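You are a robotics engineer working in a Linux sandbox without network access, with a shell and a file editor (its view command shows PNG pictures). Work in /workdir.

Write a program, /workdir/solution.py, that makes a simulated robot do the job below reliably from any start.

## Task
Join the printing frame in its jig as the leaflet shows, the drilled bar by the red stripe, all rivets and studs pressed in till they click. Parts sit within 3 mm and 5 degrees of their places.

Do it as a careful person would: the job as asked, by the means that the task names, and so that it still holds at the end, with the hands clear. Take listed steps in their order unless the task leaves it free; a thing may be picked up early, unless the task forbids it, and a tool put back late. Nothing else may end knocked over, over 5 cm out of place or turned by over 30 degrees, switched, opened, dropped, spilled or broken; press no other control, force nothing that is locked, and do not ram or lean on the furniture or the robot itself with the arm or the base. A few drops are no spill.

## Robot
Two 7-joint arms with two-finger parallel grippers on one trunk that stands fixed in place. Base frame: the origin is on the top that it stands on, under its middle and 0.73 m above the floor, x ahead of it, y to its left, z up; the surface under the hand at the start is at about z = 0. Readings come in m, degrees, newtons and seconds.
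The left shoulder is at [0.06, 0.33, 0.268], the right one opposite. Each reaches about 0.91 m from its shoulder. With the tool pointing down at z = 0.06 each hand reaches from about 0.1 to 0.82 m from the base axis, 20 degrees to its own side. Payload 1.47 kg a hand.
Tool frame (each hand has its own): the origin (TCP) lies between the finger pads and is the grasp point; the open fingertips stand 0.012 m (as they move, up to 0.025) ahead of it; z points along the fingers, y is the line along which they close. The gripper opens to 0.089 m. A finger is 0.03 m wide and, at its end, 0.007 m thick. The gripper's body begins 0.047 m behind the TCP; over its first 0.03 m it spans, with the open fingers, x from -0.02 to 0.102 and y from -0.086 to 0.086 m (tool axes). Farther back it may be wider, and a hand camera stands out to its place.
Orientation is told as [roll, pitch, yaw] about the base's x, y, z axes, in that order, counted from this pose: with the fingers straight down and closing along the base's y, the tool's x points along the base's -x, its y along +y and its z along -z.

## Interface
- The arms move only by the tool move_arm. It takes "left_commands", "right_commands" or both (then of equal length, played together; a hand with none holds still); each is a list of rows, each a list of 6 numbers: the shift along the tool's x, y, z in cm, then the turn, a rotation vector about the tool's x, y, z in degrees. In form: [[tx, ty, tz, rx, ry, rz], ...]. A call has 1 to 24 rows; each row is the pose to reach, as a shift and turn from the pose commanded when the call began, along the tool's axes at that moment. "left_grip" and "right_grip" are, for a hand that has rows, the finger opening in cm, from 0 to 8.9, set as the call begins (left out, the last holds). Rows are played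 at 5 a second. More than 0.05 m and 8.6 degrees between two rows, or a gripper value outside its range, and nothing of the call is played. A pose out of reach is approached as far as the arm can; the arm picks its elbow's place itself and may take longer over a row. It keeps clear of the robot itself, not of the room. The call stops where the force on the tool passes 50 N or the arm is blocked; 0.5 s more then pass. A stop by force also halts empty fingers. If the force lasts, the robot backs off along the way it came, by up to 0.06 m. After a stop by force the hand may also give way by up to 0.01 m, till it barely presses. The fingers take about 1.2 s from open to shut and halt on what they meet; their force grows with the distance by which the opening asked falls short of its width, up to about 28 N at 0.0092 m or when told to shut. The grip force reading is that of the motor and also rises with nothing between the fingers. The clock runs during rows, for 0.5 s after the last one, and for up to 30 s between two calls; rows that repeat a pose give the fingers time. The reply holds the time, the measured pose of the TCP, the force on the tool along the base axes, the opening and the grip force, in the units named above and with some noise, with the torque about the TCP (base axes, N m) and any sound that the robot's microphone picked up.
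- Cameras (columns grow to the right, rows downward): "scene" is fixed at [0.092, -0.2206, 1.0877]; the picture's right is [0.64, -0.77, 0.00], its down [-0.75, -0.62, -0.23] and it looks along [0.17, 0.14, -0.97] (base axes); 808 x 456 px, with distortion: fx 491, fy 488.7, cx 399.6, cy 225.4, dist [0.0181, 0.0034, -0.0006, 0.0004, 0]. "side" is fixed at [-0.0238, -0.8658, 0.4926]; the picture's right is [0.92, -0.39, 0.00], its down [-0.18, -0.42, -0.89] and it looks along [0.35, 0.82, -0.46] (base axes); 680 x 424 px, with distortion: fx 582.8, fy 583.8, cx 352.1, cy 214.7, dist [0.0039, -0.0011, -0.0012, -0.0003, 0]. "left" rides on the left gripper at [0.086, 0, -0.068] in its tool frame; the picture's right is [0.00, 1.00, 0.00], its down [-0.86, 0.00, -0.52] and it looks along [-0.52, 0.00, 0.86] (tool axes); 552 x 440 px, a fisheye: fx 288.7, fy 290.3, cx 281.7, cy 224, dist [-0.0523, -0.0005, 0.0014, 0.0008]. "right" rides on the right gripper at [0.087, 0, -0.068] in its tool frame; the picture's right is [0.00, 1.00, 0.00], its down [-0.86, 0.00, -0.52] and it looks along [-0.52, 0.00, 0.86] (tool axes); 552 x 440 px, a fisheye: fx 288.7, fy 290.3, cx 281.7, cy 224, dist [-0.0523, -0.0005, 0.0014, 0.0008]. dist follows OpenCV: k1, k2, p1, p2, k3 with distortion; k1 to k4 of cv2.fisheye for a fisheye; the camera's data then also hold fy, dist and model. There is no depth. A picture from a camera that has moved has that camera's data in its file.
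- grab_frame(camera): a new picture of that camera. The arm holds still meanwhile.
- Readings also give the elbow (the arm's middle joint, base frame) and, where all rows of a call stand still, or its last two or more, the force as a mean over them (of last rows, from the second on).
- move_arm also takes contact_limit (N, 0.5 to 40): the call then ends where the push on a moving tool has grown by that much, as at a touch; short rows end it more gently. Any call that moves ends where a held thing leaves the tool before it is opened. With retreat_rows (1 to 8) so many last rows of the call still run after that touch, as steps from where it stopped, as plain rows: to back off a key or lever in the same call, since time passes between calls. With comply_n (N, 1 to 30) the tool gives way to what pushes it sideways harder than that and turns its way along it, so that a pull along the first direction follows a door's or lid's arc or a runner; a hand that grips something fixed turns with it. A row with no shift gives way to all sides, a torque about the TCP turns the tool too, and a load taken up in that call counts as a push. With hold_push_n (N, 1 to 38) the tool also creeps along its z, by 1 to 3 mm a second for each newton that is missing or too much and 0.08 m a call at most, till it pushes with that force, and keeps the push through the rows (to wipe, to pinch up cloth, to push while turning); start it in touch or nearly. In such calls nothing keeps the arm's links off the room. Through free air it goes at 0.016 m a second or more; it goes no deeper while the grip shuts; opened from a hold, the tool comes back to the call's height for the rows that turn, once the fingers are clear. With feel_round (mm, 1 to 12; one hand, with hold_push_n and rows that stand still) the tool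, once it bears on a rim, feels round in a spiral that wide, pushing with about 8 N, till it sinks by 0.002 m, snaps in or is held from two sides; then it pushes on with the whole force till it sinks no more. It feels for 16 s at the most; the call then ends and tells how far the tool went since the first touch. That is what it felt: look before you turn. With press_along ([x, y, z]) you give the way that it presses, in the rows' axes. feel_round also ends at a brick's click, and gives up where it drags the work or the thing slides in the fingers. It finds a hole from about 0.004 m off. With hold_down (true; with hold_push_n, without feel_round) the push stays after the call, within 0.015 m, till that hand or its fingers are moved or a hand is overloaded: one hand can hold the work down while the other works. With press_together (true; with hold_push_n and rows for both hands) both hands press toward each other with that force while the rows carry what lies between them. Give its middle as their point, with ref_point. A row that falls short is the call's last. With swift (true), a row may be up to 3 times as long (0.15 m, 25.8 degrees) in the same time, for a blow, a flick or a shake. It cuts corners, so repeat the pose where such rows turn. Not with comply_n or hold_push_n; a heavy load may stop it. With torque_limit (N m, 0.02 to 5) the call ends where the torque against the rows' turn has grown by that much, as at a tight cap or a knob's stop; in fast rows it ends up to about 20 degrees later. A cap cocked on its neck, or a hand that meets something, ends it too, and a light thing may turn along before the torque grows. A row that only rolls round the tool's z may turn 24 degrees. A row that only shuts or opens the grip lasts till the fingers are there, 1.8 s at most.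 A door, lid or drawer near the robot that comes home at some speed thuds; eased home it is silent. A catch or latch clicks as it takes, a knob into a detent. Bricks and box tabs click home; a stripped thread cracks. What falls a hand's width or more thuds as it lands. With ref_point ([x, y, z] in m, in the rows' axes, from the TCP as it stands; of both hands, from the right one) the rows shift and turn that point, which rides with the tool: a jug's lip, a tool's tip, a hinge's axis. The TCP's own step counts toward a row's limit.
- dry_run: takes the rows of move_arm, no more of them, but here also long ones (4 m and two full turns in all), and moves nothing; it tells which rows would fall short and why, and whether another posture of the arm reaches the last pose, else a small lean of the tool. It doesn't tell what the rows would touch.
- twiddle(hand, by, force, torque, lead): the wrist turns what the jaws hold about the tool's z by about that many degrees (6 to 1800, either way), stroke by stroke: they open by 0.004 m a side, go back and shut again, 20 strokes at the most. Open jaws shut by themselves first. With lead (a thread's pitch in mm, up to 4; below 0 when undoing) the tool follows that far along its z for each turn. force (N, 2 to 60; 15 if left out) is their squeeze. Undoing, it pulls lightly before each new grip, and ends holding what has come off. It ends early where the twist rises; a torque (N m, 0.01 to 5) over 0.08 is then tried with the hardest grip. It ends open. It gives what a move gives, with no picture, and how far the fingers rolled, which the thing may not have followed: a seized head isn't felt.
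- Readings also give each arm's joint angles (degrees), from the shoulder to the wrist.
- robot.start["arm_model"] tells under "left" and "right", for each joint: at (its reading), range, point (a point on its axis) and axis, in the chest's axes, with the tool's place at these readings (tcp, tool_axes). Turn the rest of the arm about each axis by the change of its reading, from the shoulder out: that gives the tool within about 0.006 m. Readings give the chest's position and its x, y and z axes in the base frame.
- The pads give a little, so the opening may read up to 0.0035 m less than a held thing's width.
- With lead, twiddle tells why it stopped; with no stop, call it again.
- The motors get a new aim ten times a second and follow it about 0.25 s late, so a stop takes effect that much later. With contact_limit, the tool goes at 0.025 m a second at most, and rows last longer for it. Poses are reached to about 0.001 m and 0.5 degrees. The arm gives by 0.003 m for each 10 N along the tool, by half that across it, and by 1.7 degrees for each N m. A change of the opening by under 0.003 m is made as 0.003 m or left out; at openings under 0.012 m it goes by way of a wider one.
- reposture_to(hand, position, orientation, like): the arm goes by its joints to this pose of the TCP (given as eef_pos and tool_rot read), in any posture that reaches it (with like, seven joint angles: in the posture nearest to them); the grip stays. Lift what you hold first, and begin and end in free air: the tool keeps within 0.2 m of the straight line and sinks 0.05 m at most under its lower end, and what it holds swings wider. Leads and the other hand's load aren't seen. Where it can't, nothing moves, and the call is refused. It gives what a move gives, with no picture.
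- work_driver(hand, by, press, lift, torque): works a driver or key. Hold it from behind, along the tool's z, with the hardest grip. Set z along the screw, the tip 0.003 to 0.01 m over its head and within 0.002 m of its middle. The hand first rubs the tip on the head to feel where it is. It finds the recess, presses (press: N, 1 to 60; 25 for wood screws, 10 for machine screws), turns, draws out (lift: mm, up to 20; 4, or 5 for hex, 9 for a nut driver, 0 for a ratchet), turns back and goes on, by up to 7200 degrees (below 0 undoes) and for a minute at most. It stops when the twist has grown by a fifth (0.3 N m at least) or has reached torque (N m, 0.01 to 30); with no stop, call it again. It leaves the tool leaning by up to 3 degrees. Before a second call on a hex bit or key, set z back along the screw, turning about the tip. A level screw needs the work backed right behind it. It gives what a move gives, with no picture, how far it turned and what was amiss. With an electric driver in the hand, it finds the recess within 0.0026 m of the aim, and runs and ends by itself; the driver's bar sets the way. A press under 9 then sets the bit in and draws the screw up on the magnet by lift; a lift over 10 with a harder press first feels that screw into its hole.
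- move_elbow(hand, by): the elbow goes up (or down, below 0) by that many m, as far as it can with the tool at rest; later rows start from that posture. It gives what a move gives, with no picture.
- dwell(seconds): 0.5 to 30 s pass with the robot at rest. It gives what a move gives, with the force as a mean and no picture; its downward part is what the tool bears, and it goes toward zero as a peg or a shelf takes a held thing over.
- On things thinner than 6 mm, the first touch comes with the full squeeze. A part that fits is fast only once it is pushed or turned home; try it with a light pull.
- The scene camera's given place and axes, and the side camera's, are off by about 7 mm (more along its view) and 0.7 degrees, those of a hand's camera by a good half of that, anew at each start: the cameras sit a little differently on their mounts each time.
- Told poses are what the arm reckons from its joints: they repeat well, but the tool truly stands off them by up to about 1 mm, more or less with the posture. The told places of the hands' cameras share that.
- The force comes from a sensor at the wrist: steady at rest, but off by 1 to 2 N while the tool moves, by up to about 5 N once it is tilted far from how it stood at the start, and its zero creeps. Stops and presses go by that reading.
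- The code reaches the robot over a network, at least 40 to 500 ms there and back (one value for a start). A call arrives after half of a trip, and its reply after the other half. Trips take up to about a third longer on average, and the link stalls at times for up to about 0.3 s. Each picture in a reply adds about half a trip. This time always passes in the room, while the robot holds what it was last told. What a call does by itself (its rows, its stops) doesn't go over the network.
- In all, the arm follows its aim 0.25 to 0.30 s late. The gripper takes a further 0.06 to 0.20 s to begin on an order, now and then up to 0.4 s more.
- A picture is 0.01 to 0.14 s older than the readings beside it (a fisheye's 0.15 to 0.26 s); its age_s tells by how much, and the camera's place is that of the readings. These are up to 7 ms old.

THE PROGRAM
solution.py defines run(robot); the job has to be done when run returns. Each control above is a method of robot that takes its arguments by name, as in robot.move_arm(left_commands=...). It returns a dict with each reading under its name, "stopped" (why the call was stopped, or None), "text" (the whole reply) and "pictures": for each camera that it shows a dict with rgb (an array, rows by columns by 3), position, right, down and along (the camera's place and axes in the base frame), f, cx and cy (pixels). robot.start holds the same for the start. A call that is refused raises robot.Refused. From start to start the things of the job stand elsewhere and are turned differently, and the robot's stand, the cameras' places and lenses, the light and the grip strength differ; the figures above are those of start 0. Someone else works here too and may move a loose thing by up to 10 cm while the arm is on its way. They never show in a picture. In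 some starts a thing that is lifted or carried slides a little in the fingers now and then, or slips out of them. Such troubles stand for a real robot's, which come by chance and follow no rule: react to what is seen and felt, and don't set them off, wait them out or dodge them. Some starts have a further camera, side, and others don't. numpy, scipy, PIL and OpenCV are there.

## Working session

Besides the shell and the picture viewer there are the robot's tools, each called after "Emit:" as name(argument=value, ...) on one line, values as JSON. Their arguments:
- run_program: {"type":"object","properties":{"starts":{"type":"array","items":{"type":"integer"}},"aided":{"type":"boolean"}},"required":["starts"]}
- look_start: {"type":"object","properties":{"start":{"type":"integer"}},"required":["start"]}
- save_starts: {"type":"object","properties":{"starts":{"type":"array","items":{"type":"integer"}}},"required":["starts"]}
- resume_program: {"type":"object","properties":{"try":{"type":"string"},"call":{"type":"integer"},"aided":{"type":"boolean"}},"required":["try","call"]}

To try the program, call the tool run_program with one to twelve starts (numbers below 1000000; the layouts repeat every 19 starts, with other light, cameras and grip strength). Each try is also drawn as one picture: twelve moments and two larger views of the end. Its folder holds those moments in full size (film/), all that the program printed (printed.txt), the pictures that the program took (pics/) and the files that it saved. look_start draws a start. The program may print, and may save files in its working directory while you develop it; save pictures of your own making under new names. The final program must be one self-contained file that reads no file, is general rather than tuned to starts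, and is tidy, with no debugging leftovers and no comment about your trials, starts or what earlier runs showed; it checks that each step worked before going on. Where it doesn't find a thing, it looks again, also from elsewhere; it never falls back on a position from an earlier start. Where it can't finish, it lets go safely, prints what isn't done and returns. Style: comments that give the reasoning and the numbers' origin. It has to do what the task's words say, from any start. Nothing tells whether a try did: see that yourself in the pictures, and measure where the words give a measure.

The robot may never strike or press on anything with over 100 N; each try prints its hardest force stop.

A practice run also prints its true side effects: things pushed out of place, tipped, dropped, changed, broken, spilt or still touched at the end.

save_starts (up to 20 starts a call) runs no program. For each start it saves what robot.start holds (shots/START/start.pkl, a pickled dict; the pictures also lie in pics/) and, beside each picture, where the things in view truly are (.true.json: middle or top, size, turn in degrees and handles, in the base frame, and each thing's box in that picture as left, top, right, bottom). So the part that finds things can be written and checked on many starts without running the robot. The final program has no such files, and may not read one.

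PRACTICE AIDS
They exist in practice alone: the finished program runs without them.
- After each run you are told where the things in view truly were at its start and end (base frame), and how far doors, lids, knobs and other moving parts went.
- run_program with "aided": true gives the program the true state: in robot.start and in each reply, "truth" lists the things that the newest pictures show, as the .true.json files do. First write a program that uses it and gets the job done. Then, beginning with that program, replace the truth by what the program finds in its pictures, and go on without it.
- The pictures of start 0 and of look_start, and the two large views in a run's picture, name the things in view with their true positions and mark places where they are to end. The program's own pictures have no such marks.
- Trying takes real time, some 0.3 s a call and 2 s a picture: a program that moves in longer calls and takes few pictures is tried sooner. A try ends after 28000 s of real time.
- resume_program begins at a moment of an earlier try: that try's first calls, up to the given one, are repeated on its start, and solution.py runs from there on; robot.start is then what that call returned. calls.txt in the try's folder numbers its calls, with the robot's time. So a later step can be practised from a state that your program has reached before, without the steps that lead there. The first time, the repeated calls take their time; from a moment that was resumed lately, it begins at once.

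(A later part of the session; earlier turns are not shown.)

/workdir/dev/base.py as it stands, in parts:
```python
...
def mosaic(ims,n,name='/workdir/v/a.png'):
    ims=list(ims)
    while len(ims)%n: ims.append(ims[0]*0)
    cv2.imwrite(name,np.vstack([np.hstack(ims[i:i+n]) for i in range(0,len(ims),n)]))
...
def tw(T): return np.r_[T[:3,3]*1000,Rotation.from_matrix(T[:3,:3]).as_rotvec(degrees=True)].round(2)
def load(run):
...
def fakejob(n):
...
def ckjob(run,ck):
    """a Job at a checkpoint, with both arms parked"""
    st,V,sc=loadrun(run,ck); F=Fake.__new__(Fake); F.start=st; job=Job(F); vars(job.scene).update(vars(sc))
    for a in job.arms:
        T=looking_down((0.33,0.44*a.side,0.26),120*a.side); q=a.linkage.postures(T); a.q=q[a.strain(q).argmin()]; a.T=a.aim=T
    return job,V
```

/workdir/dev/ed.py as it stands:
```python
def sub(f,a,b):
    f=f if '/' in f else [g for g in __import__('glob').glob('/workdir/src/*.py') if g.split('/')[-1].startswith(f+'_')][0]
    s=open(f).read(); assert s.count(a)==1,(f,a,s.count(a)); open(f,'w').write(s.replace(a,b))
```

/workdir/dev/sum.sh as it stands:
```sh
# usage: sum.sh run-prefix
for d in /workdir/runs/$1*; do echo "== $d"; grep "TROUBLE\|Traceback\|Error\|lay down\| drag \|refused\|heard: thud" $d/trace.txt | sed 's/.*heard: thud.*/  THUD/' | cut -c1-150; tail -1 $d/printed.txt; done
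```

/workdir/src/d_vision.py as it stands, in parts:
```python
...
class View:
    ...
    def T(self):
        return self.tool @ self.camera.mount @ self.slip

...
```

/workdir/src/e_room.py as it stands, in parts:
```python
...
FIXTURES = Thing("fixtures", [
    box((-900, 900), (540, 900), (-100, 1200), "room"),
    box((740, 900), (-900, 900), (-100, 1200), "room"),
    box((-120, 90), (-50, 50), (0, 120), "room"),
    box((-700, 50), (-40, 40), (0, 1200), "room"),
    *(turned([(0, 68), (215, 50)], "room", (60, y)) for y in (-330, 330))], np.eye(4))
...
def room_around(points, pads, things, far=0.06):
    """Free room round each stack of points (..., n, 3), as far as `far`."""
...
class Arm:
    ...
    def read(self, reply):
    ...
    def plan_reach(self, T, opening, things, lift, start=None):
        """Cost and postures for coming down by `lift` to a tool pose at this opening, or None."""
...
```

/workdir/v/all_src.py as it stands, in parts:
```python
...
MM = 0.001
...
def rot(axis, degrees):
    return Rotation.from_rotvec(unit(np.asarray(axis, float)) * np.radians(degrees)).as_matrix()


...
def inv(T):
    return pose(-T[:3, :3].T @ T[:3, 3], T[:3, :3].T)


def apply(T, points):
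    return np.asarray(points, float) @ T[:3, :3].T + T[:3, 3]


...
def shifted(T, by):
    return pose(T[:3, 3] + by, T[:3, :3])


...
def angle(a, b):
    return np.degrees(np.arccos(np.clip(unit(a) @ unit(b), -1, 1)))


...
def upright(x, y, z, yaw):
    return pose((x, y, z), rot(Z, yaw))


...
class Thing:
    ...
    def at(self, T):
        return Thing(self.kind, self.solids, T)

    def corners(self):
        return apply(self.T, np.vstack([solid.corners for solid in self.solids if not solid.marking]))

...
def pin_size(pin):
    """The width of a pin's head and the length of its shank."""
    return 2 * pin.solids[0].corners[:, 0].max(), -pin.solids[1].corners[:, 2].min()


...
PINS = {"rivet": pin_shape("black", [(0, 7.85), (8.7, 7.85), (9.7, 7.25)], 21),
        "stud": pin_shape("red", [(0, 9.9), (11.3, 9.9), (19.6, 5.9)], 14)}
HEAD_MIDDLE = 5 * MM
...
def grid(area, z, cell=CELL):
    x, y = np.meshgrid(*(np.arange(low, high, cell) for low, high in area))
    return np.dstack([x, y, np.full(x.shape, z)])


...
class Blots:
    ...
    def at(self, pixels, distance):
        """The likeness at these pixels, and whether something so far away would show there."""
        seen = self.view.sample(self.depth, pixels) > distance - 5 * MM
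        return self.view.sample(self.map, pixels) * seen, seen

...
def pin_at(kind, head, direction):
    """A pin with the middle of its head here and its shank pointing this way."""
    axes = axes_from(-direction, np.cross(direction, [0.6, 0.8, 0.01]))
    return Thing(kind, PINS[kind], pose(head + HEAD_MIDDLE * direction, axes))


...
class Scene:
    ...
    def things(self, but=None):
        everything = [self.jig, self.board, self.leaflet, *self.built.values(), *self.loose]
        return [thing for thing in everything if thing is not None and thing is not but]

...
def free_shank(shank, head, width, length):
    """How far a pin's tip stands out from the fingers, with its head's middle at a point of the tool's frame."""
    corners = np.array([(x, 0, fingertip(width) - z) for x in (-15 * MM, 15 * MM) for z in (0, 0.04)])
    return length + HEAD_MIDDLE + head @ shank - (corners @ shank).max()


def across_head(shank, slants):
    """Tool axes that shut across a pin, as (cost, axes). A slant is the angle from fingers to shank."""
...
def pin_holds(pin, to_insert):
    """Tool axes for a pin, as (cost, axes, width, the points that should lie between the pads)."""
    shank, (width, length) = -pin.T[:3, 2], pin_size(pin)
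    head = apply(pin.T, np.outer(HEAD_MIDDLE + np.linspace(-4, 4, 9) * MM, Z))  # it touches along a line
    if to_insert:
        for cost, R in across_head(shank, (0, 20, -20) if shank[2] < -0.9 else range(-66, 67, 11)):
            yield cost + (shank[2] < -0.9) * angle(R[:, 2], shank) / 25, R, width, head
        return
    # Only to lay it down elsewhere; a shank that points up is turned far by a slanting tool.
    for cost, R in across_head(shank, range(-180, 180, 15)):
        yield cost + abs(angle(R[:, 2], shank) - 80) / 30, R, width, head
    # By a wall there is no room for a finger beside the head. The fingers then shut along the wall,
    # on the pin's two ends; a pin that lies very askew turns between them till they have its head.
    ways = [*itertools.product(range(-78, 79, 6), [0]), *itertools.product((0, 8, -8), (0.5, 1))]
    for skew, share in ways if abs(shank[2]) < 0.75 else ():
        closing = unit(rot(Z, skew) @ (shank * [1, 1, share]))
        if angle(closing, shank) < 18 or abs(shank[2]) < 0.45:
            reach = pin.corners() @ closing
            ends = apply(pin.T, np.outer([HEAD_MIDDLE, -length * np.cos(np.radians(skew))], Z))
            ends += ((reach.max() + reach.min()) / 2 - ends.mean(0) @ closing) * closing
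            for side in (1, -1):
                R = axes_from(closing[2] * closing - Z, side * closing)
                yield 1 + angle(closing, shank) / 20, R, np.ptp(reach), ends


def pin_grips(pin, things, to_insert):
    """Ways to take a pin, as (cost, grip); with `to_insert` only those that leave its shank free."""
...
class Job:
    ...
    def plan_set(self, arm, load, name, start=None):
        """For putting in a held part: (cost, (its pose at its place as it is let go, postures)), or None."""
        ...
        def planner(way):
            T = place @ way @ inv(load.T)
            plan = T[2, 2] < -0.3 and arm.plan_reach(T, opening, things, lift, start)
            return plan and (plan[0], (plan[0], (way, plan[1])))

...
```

```bash
cd /workdir; cat src/dd_find.py; sh dev/sum.sh 015_start45 | head -60
```

```text
# ---------------------------------------------------------------------------
# Finding things
# ---------------------------------------------------------------------------

TABLE = ((0.0, 0.72), (-0.62, 0.56))  # its extent in x and y
CELL = 3 * MM


def plan_map(views, material, points):
    """How much the views agree that the material is at these points, and how many see each."""
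    total, count = 0, 0
    for view in views:
        pixels = view.project(points)
        seen = view.sample(view.clear(), pixels)
        total, count = total + seen * view.sample(view.map(material), pixels), count + seen
    return total / np.maximum(count, 1), count


def grid(area, z, cell=CELL):
    x, y = np.meshgrid(*(np.arange(low, high, cell) for low, high in area))
    return np.dstack([x, y, np.full(x.shape, z)])


def search(views, patches, yaws, count=1):
    """The likeliest places of a pattern on the table, as (score, pose), best first.

    A patch is a level rectangle in mm: (material, z, x range, y range, weight).
    """
    layers = {(material, z): plan_map(views, material, grid(TABLE, z * MM))[0] for material, z, *_ in patches}
    size = int(max(np.hypot(np.abs(xs).max(), np.abs(ys).max()) for _, _, xs, ys, _ in patches) * MM / CELL) + 2
    cells = grid([(-size, size + 1)] * 2, 0, 1) * CELL / MM
    scores = []
    for yaw in yaws:
        x, y, _ = np.moveaxis(cells @ rot(Z, yaw), -1, 0)
        kernels = dict.fromkeys(layers, 0)
        for material, z, xs, ys, weight in patches:
            inside = step(np.minimum(np.minimum(x - min(xs), max(xs) - x), np.minimum(y - min(ys), max(ys) - y)), -1.5, 1.5)
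            kernels[material, z] = kernels[material, z] + weight * inside / inside.sum()
        scores.append(sum(cv2.filter2D(layers[key], -1, kernel, borderType=cv2.BORDER_CONSTANT)
                          for key, kernel in kernels.items()))
    best, turn = np.max(scores, axis=0), np.argmax(scores, axis=0)
    peaks = np.argwhere(best == cv2.dilate(best, np.ones((7, 7))))
    places = grid(TABLE, 0)
    return [(best[i, j], upright(*places[i, j], yaws[turn[i, j]]))
            for i, j in peaks[np.argsort(-best[tuple(peaks.T)])[:count]]]


def find_jig(views):
    """The jig, by its yellow stops round a blue plate and by the stripe, or None."""
    patches = [("red", PLATE, (-65, 65), (110, 122), 0.35), ("plate", PLATE, (-90, 90), (-65, 65), 0.25)]
    for i, j in itertools.product((-1, 1), repeat=2):
        patches.append(("yellow", 26, (94 * i, 128 * i), (106 * j, 116 * j), 0.08))
        patches.append(("yellow", 26, (131 * i, 141 * i), (69 * j, 103 * j), 0.08))
    score, T = search(views, patches, np.arange(0, 360, 4))[0]
    return fit(Thing("jig", JIG, T), views, FLAT, (14, 10, 6, 4, 3)) if score > 0.45 else None


def find_board(views):
    """The rivets' board, a light block on a dark base, or None."""
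    patches = [("wood", 33, (-46, 46), (-86, 86), 0.6), ("timber", 9, (-66, 66), (-106, 106), 0.4)]
    for side in (-1, 1):
        patches.append(("timber", 9, (76 * side, 96 * side), (-100, 100), -0.25))
        patches.append(("timber", 9, (-60, 60), (116 * side, 136 * side), -0.25))
    score, T = search(views, patches, np.arange(0, 180, 4))[0]
    board = fit(Thing("board", RIVET_BOARD, T), views, FLAT, (12, 8, 5, 3))
    return board if score > 0.4 and support(board, views) > 0.3 else None


def find_leaflet(views):
    """The leaflet, which faces the robot from the back of the table, or None.

    Its paper is lighter or darker than the table, as the light falls. So the search goes by the
    step in brightness across its four edges, which has one sign along an edge.
    """
    foot, top = LEAFLET[0].corners[:2]
    across, up = np.array([-2 * foot[0], 0, 0]), top - foot
    share = np.linspace(0.05, 0.95, 10)[:, None]
    edges = np.array([foot + share * across, top + share * across, foot + share * up, foot + across + share * up])
    inward = 4 * MM * unit(np.array([up, -up, across, -across]))[:, None]
    images = [np.log(view.colour.mean(2) + 0.1) for view in views]

    def ranked(xs, ys, yaws):
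        places, rows = np.array(list(itertools.product(xs, ys, [0]))), []
        for yaw in yaws:
            points = places[:, None, None, None] + np.array([edges + inward, edges - inward]) @ rot(Z, yaw).T
            score = 0
            for view, image in zip(views, images):
                pixels = view.project(points)
                light, seen = view.sample(image, pixels), view.sample(view.clear(), pixels).min(1)
                score += np.abs((seen * np.clip((light[:, 0] - light[:, 1]) / 0.1, -1, 1)).sum(2)).sum(1)
            rows += [(score[k], *places[k, :2], yaw) for k in np.argsort(-score)[:3]]
        return sorted(rows, reverse=True)

    rough = ranked(np.arange(0.42, 0.62, 0.005), np.arange(-0.2, 0.15, 0.007), np.arange(-110, -69, 1.5))
    fine = np.arange(-2, 3)
    score, x, y, yaw = max(ranked(x + 2 * MM * fine, y + 2 * MM * fine, yaw + 0.5 * fine)[0] for _, x, y, yaw in rough[:12])
    note('leaflet', np.round([score, x, y, yaw], 3))
    return Thing("leaflet", LEAFLET, upright(x, y, 0, yaw)) if score > 8 * len(views) else None


def find_bars(views, known, spot, radius, count):
    """Up to `count` bars round a spot, besides the known things, however they have come to lie."""
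    candidates = []
    # Their tops are this high on the table, on the timber board or the jig's plate, and on other things.
    for half, top in itertools.product((130, 105), (25, 34, 46, 58)):
        patches = [("wood", top, (4 - half, half - 4), (-11, 11), 1.0)]
        for side in (-1, 1):
            patches.append(("wood", top, (-half, half), (16 * side, 24 * side), -0.4))
            patches.append(("wood", top, ((half + 5) * side, (half + 20) * side), (-11, 11), -0.1))
        candidates += [(score, half, shifted(T, (top - 12) * MM * Z))
                       for score, T in search(views, patches, np.arange(0, 180, 3), 12)
                       if score > 0.2 and np.abs(T[:3, 3] - spot)[:2].max() < radius]
    bars, tried = [], []
    for score, _, T in sorted(candidates, key=lambda candidate: -candidate[0]):
        others, spine = [*known, *bars], np.outer(np.linspace(-75 * MM, 75 * MM, 16), X)
        taken = [np.median(thing.gap(apply(T, spine))) < 3 * MM for thing in others if thing.kind != "jig"]
        if any(taken) or any(apart(T, U)[0] < 0.025 and abs(T[:3, 0] @ U[:3, 0]) > 0.98 for U in tried):
            continue
        if len(bars) == count or len(tried) == count + 8:
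            break
        # The length that the search preferred isn't trusted: every kind of bar is tried at the
        # best place that was found for its own length, on each of its four faces.
        fits = []
        for kind, solids in BARS.items():
            near = [(other, U) for other, half, U in candidates if (half == 105) == (kind == "short bar")
                    and abs((U[:3, 3] - T[:3, 3]) @ T[:3, 1]) < 12 * MM and apart(U, T)[0] < 0.06]
            for roll in (0, 90, 180, 270) if near else ():
                U = max(near, key=lambda candidate: candidate[0])[1] @ pose(axes=rot(X, roll))
                bar = fit(Thing(kind, solids, U), views, FREE, (10, 6, 3), others)
                fits.append((bar_evidence(bar, views, others), bar))
        bar = fit(max(fits, key=lambda entry: entry[0])[1], views, FREE, (4, 3, 3), others)
        note('  bar', tw(bar.T), ' '.join('%s%.1f' % (b.kind[0], e) for e, b in fits), round(score, 2), round(support(bar, views, others), 2))
        tried.append(T)
        if room_around(apply(bar.T, spine), 0, others) > 5 * MM and support(bar, views, others) > 0.55:
            bars.append(bar)
    return bars


def bar_evidence(bar, views, others):
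    """How well the views bear a bar out. Its ends and holes tell most about its kind and side."""
    outlines = [Outline(view, bar, others).measure(3) for view in views]
    hits, local, material = (np.concatenate(part) for part in
                             zip(*[(o.hits(), o.local, o.material) for o in outlines]))
    telling = (np.abs(local[:, 0]) > half_length(bar) - 28 * MM) | (material == "hole")
    # A bar on its back looks much like an upright one 12 mm lower, but bars seldom float.
    foot = bar.corners()[:, 2].min() / MM
    return ((hits - 0.4) * np.where(telling, 3, 1)).sum() / 100 - 0.25 * max(foot - 14, -2 - foot, 0)


class Blots:
    """Small patches of a pin's colour in a view, where no known thing accounts for them."""

    def __init__(self, view, material, known):
        self.view, self.map = view, view.map(material)
        height, width = self.map.shape
        pixels = np.mgrid[:width:2, :height:2].T + 0.5
        depth, what = view.cast(pixels.reshape(-1, 2), known + view.held)

        def full_size(values):
            small = cv2.erode(values.astype(np.float32).reshape(pixels.shape[:2]), np.ones((3, 3)))
            return cv2.resize(small, (width, height), interpolation=cv2.INTER_NEAREST)

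        depth[np.isin(what, (material, "hole", "paper"))] = 0  # the leaflet has pictures of pins
        self.depth = full_size(np.minimum(depth, 9)) * view.clear()
        if material == "black":
            # Shade can be as dark as a rivet, but not much darker than everything round it.
            # On the jig's dark plate, it is the hue that tells.
            around = cv2.morphologyEx(view.colour, cv2.MORPH_CLOSE, np.ones((45, 45)))
            darker = step((view.colour / (around + 0.01)).min(2), 0.85, 0.62)
            self.map = self.map * np.where(full_size(what == "plate"), 1 - view.map("plate"), darker)

    def at(self, pixels, distance):
        """The likeness at these pixels, and whether something so far away would show there."""
        seen = self.view.sample(self.depth, pixels) > distance - 5 * MM
        return self.view.sample(self.map, pixels) * seen, seen

    def at_points(self, points):
        return self.at(self.view.project(points), np.linalg.norm(points - self.view.T[:3, 3], axis=-1))

    def match(self, heads, tips, radius):
        """-1 to 1: how well pins from these heads to these tips would fill the blots, and no more."""
        distance = np.linalg.norm(heads - self.view.T[:3, 3], axis=-1)[:, None]
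        scale = self.view.focal[0] / distance
        head = self.view.project(heads)
        shank = self.view.project(tips) - head
        length = np.linalg.norm(shank, axis=1, keepdims=True) + 1e-9
        along = shank / length * scale
        across = along[:, ::-1] * [1, -1]
        rim = radius + 3 * MM
        waist = head + along * np.maximum(0.8 * length / scale, rim)
        inside = [head + side * (radius - 2.5 * MM) * across for side in (-1, 1)] + [head - 3 * MM * along]
        inside += [head + share * shank for share in (0.45, 0.7, 0.92)]
        outside = [head + side * rim * across for side in (-1, 1)] + [waist + side * 7 * MM * across for side in (-1, 1)]
        outside += [head - rim * along, head + along * np.maximum(length / scale + 5 * MM, rim)]
        filled, seen = self.at(np.stack(inside, 1), distance)
        spilt, _ = self.at(np.stack(outside, 1), distance)
        return (filled + 0.5 * ~seen).mean(1) - seen.mean(1) * spilt.mean(1)


def pin_at(kind, head, direction):
    """A pin with the middle of its head here and its shank pointing this way."""
    axes = axes_from(-direction, np.cross(direction, [0.6, 0.8, 0.01]))
    return Thing(kind, PINS[kind], pose(head + HEAD_MIDDLE * direction, axes))


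def pin_evidence(pin, views, others):
    """The views' support for the outline of a pin's head and of its shank."""
    return [support(pin, views, others, lambda outline: outline.solid == part) for part in (0, 1)]


def pins_in_holes(views, places, known):
    """The pins that stand in holes at these places, which are on the wood's top."""
    pins = []
    for place in places:
        tries = [Thing(kind, solids, pose(place)) for kind, solids in PINS.items()]
        for pin in tries:
            least = [view.sample(view.map(pin.solids[0].material), view.project(place + 8 * MM * Z))
                     for view in views if view.sees(place + 8 * MM * Z)]
            if least and np.median(least) > 0.5:
                pin = fit(pin, views, FREE * [0.2, 0.2, 0.2, HELD, HELD, HELD], (6, 4, 3), known)
                if pin_evidence(pin, views, known)[0] > 0.45 and np.linalg.norm(pin.position - place) < 5 * MM:
                    pins.append(pin.at(shifted(pin.T, max(place[2] - pin.position[2], 0) * Z)))
    return pins


def likely_pins(views, kind, known, spot, radius):
    """Guesses at a pin that lies about round a spot, besides the known things, the likeliest first."""
    rise = np.linspace(-0.9, 1, 160)  # directions that are spread evenly, by the golden angle
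    turn = 2.39996 * np.arange(160)
    directions = np.column_stack([np.sqrt(1 - rise ** 2) * np.cos(turn), np.sqrt(1 - rise ** 2) * np.sin(turn), rise])
    model = Thing(kind, PINS[kind], np.eye(4))
    width, length = pin_size(model)
    blots = [Blots(view, model.solids[0].material, known) for view in views]

    def clearance(points):
        return np.minimum(points[:, 2], room_around(points[:, None], 0, known))

    # A head can only be where all views that see the place show its colour, and it lies on something.
    area = [(max(at - radius, low), min(at + radius, high)) for at, (low, high) in zip(spot, TABLE)]
    heads = np.array([grid(area, z, 2 * MM) for z in np.arange(4 * MM, 56 * MM, 2 * MM)]).reshape(-1, 3)
    lookers = np.zeros(len(heads))
    for blot in blots:
        colour, seen = blot.at_points(heads)
        heads, lookers = (values[(colour > 0.4) | ~seen] for values in (heads, lookers + seen))
    heads = heads[lookers >= 2]
    height = clearance(heads)
    heads, height = (values[(height > 3.5 * MM) & (height < 22 * MM)] for values in (heads, height))
    if not len(heads):
        return
    scores = []
    for direction in directions:
        tips = heads + (length + HEAD_MIDDLE) * direction
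        match = np.mean([blot.match(heads, tips, width / 2) for blot in blots], axis=0)
        scores.append(match - (clearance(tips) < -2 * MM))
    scores = np.transpose(scores) - np.maximum(height - 11 * MM, 0)[:, None] / 0.05
    for _ in range(8):
        i, k = np.unravel_index(scores.argmax(), scores.shape)
        if scores[i, k] < 0.45:
            return
        yield pin_at(kind, heads[i], directions[k])
        scores[np.ix_(np.linalg.norm(heads - heads[i], axis=1) < 8 * MM, directions @ directions[k] > 0.8)] = -1


def loose_pin(views, guesses, known):
    """The pin that the views bear out best, fitted from one of these guesses, or None."""
    best, most = None, 0.9
    for guess in guesses:
        # Shade spoils the guesses by a few mm, so the fit begins both with a narrow and a wide search.
        for reaches in ((5, 4, 3, 3), (12, 9, 6, 4, 3, 3)):
            pin = fit(guess, views, FREE * [0.3, 0.3, 0.3, 1, 1, 1], reaches, known)
            evidence = pin_evidence(pin, views, known)
            note('  pin', tw(guess.T)[:3], (-guess.T[:3, 2]).round(2), np.round(evidence, 2), tw(pin.T)[:3], (-pin.T[:3, 2]).round(2))
            if evidence[0] > 0.35 and sum(evidence) > most and room_around(pin.position[None], 0, known) > -3 * MM:
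                best, most = pin.at(shifted(pin.T, max(-pin.corners()[:, 2].min(), 0) * Z)), sum(evidence)
            if most > 1.35:
                return best
    return best
== /workdir/runs/015_start45
  [refused reposture_to: it found no way there; nothing moved]
  THUD
  # 376 TROUBLE the stud has slipped out of the fingers
  # 416 lay down [340.0, -270.0, 9.7] [ 0.98 -0.   -0.21] fall 0.0 tool [-0.21  0.   -0.98]
  # 443 lay down [310.0, -270.0, 9.6] [ 0.98 -0.   -0.21] fall 0.0 tool [-0.21  0.   -0.98]
  # 468 lay down [310.0, -270.0, 10.2] [ 0.98  0.   -0.21] fall 0.5 tool [-0.45  0.   -0.89]
  # 493 lay down [310.0, -270.0, 9.7] [ 0.98  0.   -0.21] fall 0.0 tool [-0.45 -0.   -0.89]
  # 518 lay down [310.0, -270.0, 9.7] [ 0.98 -0.   -0.21] fall 0.0 tool [-0.45 -0.   -0.89]
  # 543 lay down [310.0, -270.0, 9.7] [ 0.98 -0.   -0.21] fall 0.0 tool [-0.45 -0.   -0.89]
  # 680 lay down [310.0, -270.0, 9.7] [ 0.98  0.   -0.21] fall 0.1 tool [-0.45  0.   -0.89]
  # 705 lay down [400.0, -270.0, 9.7] [ 0.49 -0.85 -0.21] fall 0.1 tool [-0.1   0.18 -0.98]
  # 730 lay down [400.0, -270.0, 9.7] [-0.98  0.   -0.21] fall 0.0 tool [-0.05  0.   -1.  ]
  # 757 lay down [400.0, -270.0, 9.6] [-0.49  0.85 -0.21] fall 0.0 tool [-0.03  0.05 -1.  ]
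  # 784 lay down [400.0, -270.0, 9.7] [-0.49  0.85 -0.21] fall 0.0 tool [-0.03  0.05 -1.  ]
  # 809 lay down [400.0, -270.0, 9.6] [-0.49  0.85 -0.21] fall 0.0 tool [-0.03  0.05 -1.  ]
  # 834 lay down [400.0, -270.0, 9.6] [-0.49  0.85 -0.21] fall 0.0 tool [-0.03  0.05 -1.  ]
  # 859 lay down [400.0, -270.0, 9.7] [-0.49  0.85 -0.21] fall 0.0 tool [-0.03  0.05 -1.  ]
  # 884 lay down [400.0, -270.0, 9.6] [ 0.49  0.85 -0.21] fall 0.0 tool [ 0.03  0.05 -1.  ]
Not done: second stud
```

```bash
cd /workdir; cp -r src v/src_backup_5; cat > dev/t_lie.py <<'EOF'
exec(open('dev/base.py').read())
job,V=ckjob('015_start45',376); sc=job.scene; arm=job.right
print(tw(sc.jig.T), tw(sc.leaflet.T), tw(sc.board.T), list(sc.built))
sc.loose=[]
def lying(kind,x,y,yaw):
    d=rot(Z,yaw)@rot(Y,12 if kind=='rivet' else 0)@X
    p=pin_at(kind,np.array([x,y,0.01]),d); return p.at(shifted(p.T,-p.corners()[:,2].min()*Z))
for kind in PINS:
    p=lying(kind,0.48,-0.42,0)
    t=time.time(); G=list(pin_grips(p,[],True)); print(kind,len(G),time.time()-t)
    for c,g in sorted(G,key=lambda e:e[0])[:30]:
        s=-g.load.T[:3,2]
        t=time.time(); r=[job.plan_set(arm,g.load,n) for n in (['second stud'] if kind=='stud' else ['fourth rivet'])]
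        print('%.2f'%c,'shank',s.round(2),'head',(apply(g.load.T,HEAD_MIDDLE*Z)/MM).round(1),'free %.1f'%(free_shank(s,apply(g.load.T,HEAD_MIDDLE*Z),*pin_size(p))/MM),'open %.0f'%(g.opening/MM),'tool',g.T[:3,2].round(2),[x and round(x[0],2) for x in r],'%.1fs'%(time.time()-t))
EOF
python - <<'EOF'
exec(open('dev/ed.py').read())
sub('ff','range(-66, 67, 11)','(*range(-66, 67, 11), 76, -76, 81, -81)')
sub('g','T[2, 2] < -0.3 and arm.plan_reach','T[2, 2] < -0.1 and arm.plan_reach')
EOF
python dev/t_lie.py
```

```text
[308.25 -54.86   0.     0.    -0.   -10.19] [546. -29.   0.   0.   0. -85.] [ 392.77 -426.07    0.22   -0.15    0.11   89.72] ['drilled long bar', 'plain long bar', 'first short bar', 'second short bar', 'first rivet', 'second rivet', 'third rivet', 'fourth rivet', 'first stud']
rivet 28 0.09675860404968262
0.09 shank [ 0.97 -0.    0.24] head [ 4.5  0.  19.8] free 14.5 open 27 tool [ 0.03  0.   -1.  ] [None] 0.0s
0.09 shank [ 0.99 -0.    0.16] head [ 4.5  0.  19.8] free 14.8 open 27 tool [-0.05  0.   -1.  ] [None] 0.0s
0.09 shank [-0.97 -0.    0.24] head [-4.5  0.  19.8] free 14.5 open 27 tool [ 0.03  0.   -1.  ] [np.float64(1.44)] 0.2s
0.09 shank [-0.99 -0.    0.16] head [-4.5  0.  19.8] free 14.8 open 27 tool [-0.05  0.   -1.  ] [None] 0.1s
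1.09 shank [ 0.97 -0.    0.24] head [ 4.5  0.  19.8] free 14.5 open 22 tool [ 0.03  0.   -1.  ] [None] 0.0s
1.09 shank [ 0.99 -0.    0.16] head [ 4.5  0.  19.8] free 14.8 open 22 tool [-0.05  0.   -1.  ] [None] 0.0s
1.09 shank [-0.97 -0.    0.24] head [-4.5  0.  19.8] free 14.5 open 22 tool [ 0.03  0.   -1.  ] [np.float64(1.44)] 0.2s
1.09 shank [-0.99 -0.    0.16] head [-4.5  0.  19.8] free 14.8 open 22 tool [-0.05  0.   -1.  ] [None] 0.1s
1.68 shank [ 0.91 -0.    0.41] head [ 3.   0.  22.1] free 13.8 open 27 tool [ 0.21  0.   -0.98] [None] 0.0s
1.68 shank [-0.91 -0.    0.41] head [-3.   0.  22.1] free 13.8 open 27 tool [ 0.21  0.   -0.98] [np.float64(0.79)] 0.2s
2.04 shank [ 0.37 -0.    0.93] head [-10.5   0.   19.8] free 11.6 open 27 tool [ 0.83  0.   -0.56] [np.float64(0.44)] 0.2s
2.04 shank [-0.37 -0.    0.93] head [10.5  0.  19.8] free 11.6 open 27 tool [ 0.83  0.   -0.56] [np.float64(0.44)] 0.2s
2.68 shank [ 0.91 -0.    0.41] head [ 3.   0.  22.1] free 13.8 open 22 tool [ 0.21  0.   -0.98] [None] 0.0s
2.68 shank [-0.91 -0.    0.41] head [-3.   0.  22.1] free 13.8 open 22 tool [ 0.21  0.   -0.98] [np.float64(0.79)] 0.2s
3.04 shank [ 0.37 -0.    0.93] head [-10.5   0.   19.8] free 11.6 open 22 tool [ 0.83  0.   -0.56] [np.float64(0.44)] 0.2s
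3.04 shank [-0.37 -0.    0.93] head [10.5  0.  19.8] free 11.6 open 22 tool [ 0.83  0.   -0.56] [np.float64(0.44)] 0.2s
3.34 shank [ 0.54 -0.    0.84] head [-9.   0.  21.3] free 9.8 open 27 tool [ 0.71  0.   -0.71] [np.float64(0.5)] 0.2s
3.34 shank [-0.54 -0.    0.84] head [ 9.   0.  21.3] free 9.8 open 27 tool [ 0.71  0.   -0.71] [np.float64(0.5)] 0.2s
4.09 shank [ 0.82 -0.    0.57] head [-3.   0.  22.1] free 9.5 open 27 tool [ 0.39  0.   -0.92] [None] 0.0s
4.09 shank [-0.82 -0.    0.57] head [ 3.   0.  22.1] free 9.5 open 27 tool [ 0.39  0.   -0.92] [np.float64(0.67)] 0.2s
4.34 shank [ 0.54 -0.    0.84] head [-9.   0.  21.3] free 9.8 open 22 tool [ 0.71  0.   -0.71] [np.float64(0.5)] 0.2s
4.34 shank [-0.54 -0.    0.84] head [ 9.   0.  21.3] free 9.8 open 22 tool [ 0.71  0.   -0.71] [np.float64(0.5)] 0.2s
4.46 shank [ 0.69 -0.    0.72] head [-6.   0.  22.1] free 9.3 open 27 tool [ 0.56  0.   -0.83] [np.float64(0.57)] 0.2s
4.46 shank [-0.69 -0.    0.72] head [ 6.   0.  22.1] free 9.3 open 27 tool [ 0.56  0.   -0.83] [np.float64(0.57)] 0.2s
5.09 shank [ 0.82 -0.    0.57] head [-3.   0.  22.1] free 9.5 open 22 tool [ 0.39  0.   -0.92] [None] 0.0s
5.09 shank [-0.82 -0.    0.57] head [ 3.   0.  22.1] free 9.5 open 22 tool [ 0.39  0.   -0.92] [np.float64(0.67)] 0.2s
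5.46 shank [ 0.69 -0.    0.72] head [-6.   0.  22.1] free 9.3 open 22 tool [ 0.56  0.   -0.83] [np.float64(0.57)] 0.2s
5.46 shank [-0.69 -0.    0.72] head [ 6.   0.  22.1] free 9.3 open 22 tool [ 0.56  0.   -0.83] [np.float64(0.57)] 0.2s
stud 8 0.044661521911621094
1.32 shank [ 0.99 -0.    0.16] head [ 7.5  0.  20.6] free 10.9 open 31 tool [ 0.16  0.   -0.99] [None] 0.0s
1.32 shank [-0.99 -0.    0.16] head [-7.5  0.  20.6] free 10.9 open 31 tool [ 0.16  0.   -0.99] [np.float64(2.93)] 0.1s
2.32 shank [ 0.99 -0.    0.16] head [ 7.5  0.  20.6] free 10.9 open 26 tool [ 0.16  0.   -0.99] [None] 0.0s
2.32 shank [-0.99 -0.    0.16] head [-7.5  0.  20.6] free 10.9 open 26 tool [ 0.16  0.   -0.99] [np.float64(2.93)] 0.1s
2.94 shank [ 0.97 -0.    0.24] head [ 9.   0.  22.1] free 12.5 open 31 tool [ 0.24  0.   -0.97] [None] 0.0s
2.94 shank [-0.97 -0.    0.24] head [-9.   0.  22.1] free 12.5 open 31 tool [ 0.24  0.   -0.97] [np.float64(3.11)] 0.1s
3.94 shank [ 0.97 -0.    0.24] head [ 9.   0.  22.1] free 12.5 open 26 tool [ 0.24  0.   -0.97] [None] 0.0s
3.94 shank [-0.97 -0.    0.24] head [-9.   0.  22.1] free 12.5 open 26 tool [ 0.24  0.   -0.97] [np.float64(3.11)] 0.1s
```

```bash
cd /workdir; cat > dev/t_map.py <<'EOF'
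exec(open('dev/base.py').read())
job,V=ckjob('015_start45',376); sc=job.scene; arm=job.right
sc.loose=[]; sc.board=None
def lying(kind,x,y,yaw):
    d=rot(Z,yaw)@rot(Y,12 if kind=='rivet' else 0)@X
    p=pin_at(kind,np.array([x,y,0.01]),d); return p.at(shifted(p.T,-p.corners()[:,2].min()*Z))
for kind,lo,hi in (('rivet',0.3,1),('rivet',0.2,0.3),('stud',0,1)):
    p=lying(kind,0.48,-0.42,0)
    G=[g for c,g in sorted(pin_grips(p,[],True),key=lambda e:e[0]) if job.plan_set(arm,g.load,'second stud' if kind=='stud' else 'fourth rivet') and g.opening>g.width+8*MM and lo<-g.load.T[2,2]<hi]
    print(kind,len(G))
    for y in (-0.25,-0.31,-0.38,-0.45,-0.51):
        row=[]
        for x in (0.22,0.28,0.34,0.40,0.46,0.52,0.58):
            s=''
            for yaw in range(0,360,45):
                q=lying(kind,x,y,yaw); M=upright(x,y,0,yaw)@inv(upright(0.48,-0.42,0,0))
                best='.'
                for k,g in enumerate(G):
                    r=arm.plan_reach(M@g.T,g.opening,sc.things(),0.07)
                    if r: best=str(k); break
                s+=best
            row.append(s)
        print(y,' '.join(row))
EOF
time python dev/t_map.py
```

```text
rivet 8
-0.25 0.000000 00000000 00000000 00000000 00000000 0000..00 ..0.....
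-0.31 .0000000 00000000 00000000 00000000 00000000 00000.00 00000..0
-0.38 .000000. 00000000 00000000 00000000 10000000 00000000 00000000
-0.45 0000000. 00000000 00000000 00000000 00000000 00000000 00000000
-0.51 00000000 00000000 00000000 00000000 00000000 00000000 00000000
rivet 1
-0.25 0.000000 00000000 00000000 00000000 00000000 0000..00 ........
-0.31 .00.0.00 00000000 00000000 00000000 00000000 00000.00 00000..0
-0.38 .0000.00 00000000 00000000 00000000 00000000 00000000 00000000
-0.45 00000000 00000000 00000000 00000000 00000000 00000000 00000000
-0.51 00000000 00000000 00000000 00000000 00000000 00000000 00000000
stud 2
-0.25 0.000000 00000000 00000000 00000000 00000000 0000..00 ..0.....
-0.31 .0000010 00000000 00000000 00000000 00000000 00000.00 00000..0
-0.38 .000000. 00000000 00000000 00000000 .0000000 00000000 00000000
-0.45 00000000 10000000 00000000 00000000 00000000 00000000 00000000
-0.51 00000000 00000000 00000000 00000000 00000000 00000000 00000000
real	0m17.472s
user	0m17.455s
sys	0m0.200s
```

```bash
cd /workdir; sh dev/sum.sh 015_start39 | head -30; sh dev/sum.sh 015_start40 | grep -v refused | head -30; grep "^  #" runs/015_start39/trace.txt | grep -v "  pin" | sed -n '/ 282 =====/,$p' | head -40 | cut -c1-220
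```

```text
== /workdir/runs/015_start39
  [refused reposture_to: it found no way there; nothing moved]
  # 303 lay down [250.0, -300.0, 18.9] [ 0.82 -0.   -0.57] fall 4.8 tool [-0.39 -0.02 -0.92]
  # 330 lay down [250.0, -300.0, 7.7] [ 0.98 -0.   -0.21] fall 0.0 tool [-0.45  0.   -0.89]
  # 355 lay down [250.0, -300.0, 7.6] [ 0.98  0.   -0.21] fall 0.0 tool [-0.45  0.   -0.89]
  # 380 lay down [250.0, -300.0, 7.6] [ 0.98 -0.   -0.21] fall 0.0 tool [-0.45 -0.   -0.89]
  # 405 lay down [250.0, -300.0, 7.6] [ 0.98 -0.   -0.21] fall 0.0 tool [-0.45 -0.   -0.89]
  # 430 lay down [250.0, -300.0, 7.6] [ 0.98  0.   -0.21] fall 0.0 tool [-0.45  0.   -0.89]
  # 570 lay down [250.0, -300.0, 7.7] [ 0.98  0.   -0.21] fall 0.0 tool [-0.45 -0.   -0.89]
  # 595 lay down [250.0, -300.0, 7.6] [ 0.98  0.   -0.21] fall 0.0 tool [-0.45 -0.   -0.89]
  # 620 lay down [250.0, -300.0, 7.6] [ 0.98  0.   -0.21] fall 0.0 tool [-0.45 -0.   -0.89]
  # 645 lay down [250.0, -300.0, 7.6] [ 0.98 -0.   -0.21] fall 0.0 tool [-0.45 -0.   -0.89]
  # 670 lay down [250.0, -300.0, 7.6] [ 0.98  0.   -0.21] fall 0.0 tool [-0.45  0.   -0.89]
  # 695 lay down [250.0, -300.0, 7.6] [ 0.98 -0.   -0.21] fall 0.0 tool [-0.45 -0.   -0.89]
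  # 720 lay down [250.0, -300.0, 7.7] [ 0.98  0.   -0.21] fall 0.0 tool [-0.45  0.   -0.89]
  # 745 lay down [250.0, -300.0, 7.7] [ 0.98 -0.   -0.21] fall 0.0 tool [-0.45 -0.   -0.89]
  # 770 lay down [250.0, -300.0, 7.7] [ 0.98 -0.   -0.21] fall 0.0 tool [-0.45  0.   -0.89]
  # 795 lay down [250.0, -300.0, 7.7] [ 0.98 -0.   -0.21] fall 0.0 tool [-0.45 -0.   -0.89]
Not done: fourth rivet, first stud, second stud
== /workdir/runs/015_start40
  # 126 TROUBLE the short bar has slipped out of the fingers
  # 156 lay down [320.0, 280.0, 26.3] [ 0.57 -0.   -0.82] fall 0.0 tool [-0.82  0.   -0.57]
  # 323 TROUBLE the rivet has slipped out of the fingers
  # 364 lay down [250.0, -300.0, 18.0] [ 0.82  0.   -0.57] fall 3.9 tool [-0.39  0.02 -0.92]
  # 439 lay down [220.0, -390.0, 18.9] [ 0.82 -0.   -0.57] fall 4.8 tool [-0.39 -0.02 -0.92]
  # 454 drag [219.5, -401.9, 47.7] [ 8. 29.  0.] [-0.26 -0.97  0.  ]
  # 459 TROUBLE the rivet isn't where it was
  # 500 lay down [220.0, -390.0, 7.7] [ 0.98  0.   -0.21] fall 0.0 tool [-0.45  0.   -0.89]
  # 525 lay down [220.0, -390.0, 7.7] [ 0.98 -0.   -0.21] fall 0.0 tool [-0.45 -0.   -0.89]
  # 598 lay down [220.0, -390.0, 7.6] [ 0.98 -0.   -0.21] fall 0.0 tool [-0.45  0.   -0.89]
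  # 623 lay down [220.0, -390.0, 7.6] [ 0.98  0.   -0.21] fall 0.0 tool [-0.45 -0.   -0.89]
  # 813 lay down [220.0, -390.0, 7.7] [ 0.98 -0.   -0.21] fall 0.0 tool [-0.45  0.   -0.89]
  # 838 lay down [220.0, -390.0, 7.7] [ 0.98 -0.   -0.21] fall 0.0 tool [-0.45 -0.   -0.89]
Not done: third rivet, fourth rivet, first stud, second stud
  # 282 ===== fourth rivet 1 t=545
  # 293 board [0.1, 0.1, -0.0, -0.1, -0.0, -0.0] support 0.82
  # 293 pin [358.6, -483.1, 15.7] -> [359.2, -482.2, 16.6] [-0.77  0.61 -0.21] [0.7  0.63]
  # 293 take rivet [3.7, 4.9, 18.5] [ 0.1  -0.97  0.21] opening 43.1 tool [-0.  0. -1.]
  # 298 below [ 0.3 -0.4  0. ] [0.0, 0.0, 0.0] support 0.67
  # 301 width 31.9 of 32.1
  # 303 lay down [250.0, -300.0, 18.9] [ 0.82 -0.   -0.57] fall 4.8 tool [-0.39 -0.02 -0.92]
  # 308 at 0.488977691485426
  # 311 ===== fourth rivet 2 t=608
  # 320 pin [249.8, -300.1, 19.4] -> [251.0, -293.0, 7.7] [ 0.98  0.06 -0.21] [0.81 0.79]
  # 320 take rivet [13.8, -0.0, 19.3] [ 0.97  0.   -0.26] opening 26.7 tool [-0.46 -0.03 -0.89]
  # 325 below [ 0.2 -0.3  0.1] [-0.0, 0.0, 0.1] support 0.73
  # 328 width 15.6 of 15.7
  # 330 lay down [250.0, -300.0, 7.7] [ 0.98 -0.   -0.21] fall 0.0 tool [-0.45  0.   -0.89]
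  # 333 at 0.01307884491762168
  # 336 ===== fourth rivet 3 t=655
  # 345 pin [250.2, -299.7, 7.7] -> [249.9, -299.7, 7.7] [ 0.98  0.   -0.21] [0.78 0.81]
  # 345 take rivet [13.8, -0.0, 19.3] [ 0.97  0.   -0.26] opening 26.7 tool [-0.46 -0.   -0.89]
  # 350 below [-0.1  0.   0.1] [-0.0, 0.0, -0.0] support 0.73
  # 353 width 15.6 of 15.7
  # 355 lay down [250.0, -300.0, 7.6] [ 0.98  0.   -0.21] fall 0.0 tool [-0.45  0.   -0.89]
  # 358 at 0.1673806484868215
  # 361 ===== fourth rivet 4 t=702
  # 370 pin [250.3, -299.7, 7.8] -> [250.1, -299.6, 7.6] [ 0.98 -0.01 -0.21] [0.78 0.77]
  # 370 take rivet [13.8, 0.0, 19.3] [ 0.97 -0.   -0.26] opening 26.7 tool [-0.46  0.   -0.89]
  # 375 below [ 0.4 -0.3  0.1] [0.0, 0.0, 0.1] support 0.72
  # 378 width 15.6 of 15.7
  # 380 lay down [250.0, -300.0, 7.6] [ 0.98 -0.   -0.21] fall 0.0 tool [-0.45 -0.   -0.89]
  # 383 at -0.39563706658455805
  # 386 ===== fourth rivet 5 t=748
  # 395 pin [250.2, -299.8, 7.3] -> [249.4, -299.7, 7.6] [ 0.98 -0.   -0.21] [0.8  0.79]
  # 395 take rivet [13.8, 0.0, 19.3] [ 0.97 -0.   -0.26] opening 26.7 tool [-0.45  0.   -0.89]
  # 400 below [ 0.5 -0.3  0.1] [0.0, 0.0, 0.0] support 0.73
  # 403 width 15.6 of 15.7
  # 405 lay down [250.0, -300.0, 7.6] [ 0.98 -0.   -0.21] fall 0.0 tool [-0.45 -0.   -0.89]
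  # 408 at -0.3013753106855324
  # 411 ===== fourth rivet 6 t=794
  # 420 pin [250.2, -300.0, 7.4] -> [249.9, -299.9, 7.7] [ 0.98 -0.   -0.22] [0.77 0.8 ]
  # 420 take rivet [13.8, 0.0, 19.3] [ 0.97  0.   -0.26] opening 26.7 tool [-0.46  0.   -0.89]
  # 425 below [ 0.4  0.1 -0. ] [-0.0, -0.0, -0.1] support 0.73
```

```bash
cd /workdir; python - <<'EOF'
exec(open('dev/ed.py').read())
sub('ff','''        for cost, R in across_head(shank, (0, 20, -20) if shank[2] < -0.9 else (*range(-66, 67, 11), 76, -76, 81, -81)):
            yield cost + (shank[2] < -0.9) * angle(R[:, 2], shank) / 25, R, width, head
        return
''','''        # A lying stud's short shank stays free only with the fingers nearly square to it. The hand
        # then has to lie almost level to put it in, which is the last choice for a rivet.
        for cost, R in across_head(shank, (0, 20, -20) if standing else (*range(-66, 67, 11), 76, -76, 81, -81)):
            slant = angle(R[:, 2], shank)
            yield cost + standing * slant / 25 + 3 * (slant > 70), R, width, head
        return
''')
sub('ff','''    if to_insert:
        # A lying''','''    standing = shank[2] < -0.9
    if to_insert:
        # A lying''')
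EOF
cat > dev/t_spots.py <<'EOF'
exec(open('dev/base.py').read())
def lying(kind,x,y,yaw):
    d=rot(Z,yaw)@rot(Y,12 if kind=='rivet' else 0)@X
    p=pin_at(kind,np.array([x,y,0.01]),d); return p.at(shifted(p.T,-p.corners()[:,2].min()*Z))
ims=[]
for n in range(19):
    job=fakejob(n); sc=job.scene; things=sc.things()
    spots = grid(((0.22, 0.68), (-0.54, 0.48)), 0.005, 0.01)
    room = room_around(spots.reshape(-1,3)[:, None], 0, [FIXTURES, *things], 0.09).reshape(spots.shape[:2])
    r=np.hypot(spots[...,0]-0.06,np.abs(spots[...,1])-0.33)
    im=np.zeros(room.shape+(3,),np.uint8); im[...]=(np.clip(room/0.09,0,1)*200)[...,None]; im[room>=0.089]=(0,255,0); im[(room>=0.06)&(room<0.089)]=(0,180,180); im[r<0.28]//=2
    tb=[t for t in job.truth if 'timber' in t['name'] or 'board' in t['name'] and 'rivet' not in t['name']]
    for t in tb:
        L=apply(inv(upright(*t['centre'][:2],0,t['yaw'])),spots); im[(np.abs(L[...,0])<t['size'][0]/2)&(np.abs(L[...,1])<t['size'][1]/2)]=(200,100,0)
    ims.append(cv2.copyMakeBorder(cv2.resize(im.transpose(1,0,2)[::-1,::-1],None,fx=3,fy=3,interpolation=cv2.INTER_NEAREST),2,2,2,2,cv2.BORDER_CONSTANT,value=(255,255,255)))
mosaic(ims,4)
print([ (t['name'],t.get('size')) for t in job.truth])
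EOF
python dev/t_spots.py
```

```text
[('frame jig', [0.3, 0.25, 0.03]), ('short bar', [0.21, 0.026, 0.024]), ('drilled long bar', [0.26, 0.026, 0.024]), ('short bar', [0.21, 0.026, 0.024]), ('plain long bar', [0.26, 0.026, 0.024]), ('black push rivet', [0.016, 0.016, 0.031]), ('black push rivet', [0.016, 0.016, 0.031]), ('black push rivet', [0.016, 0.016, 0.031]), ('black push rivet', [0.016, 0.016, 0.031]), ('red register stud', [0.02, 0.02, 0.034]), ('red register stud', [0.02, 0.02, 0.034]), ('frame leaflet', [0.42, 0.193, 0.265]), ('rivet board', [0.14, 0.22, 0.033]), ('timber board', [0.23, 0.28, 0.017])]
```

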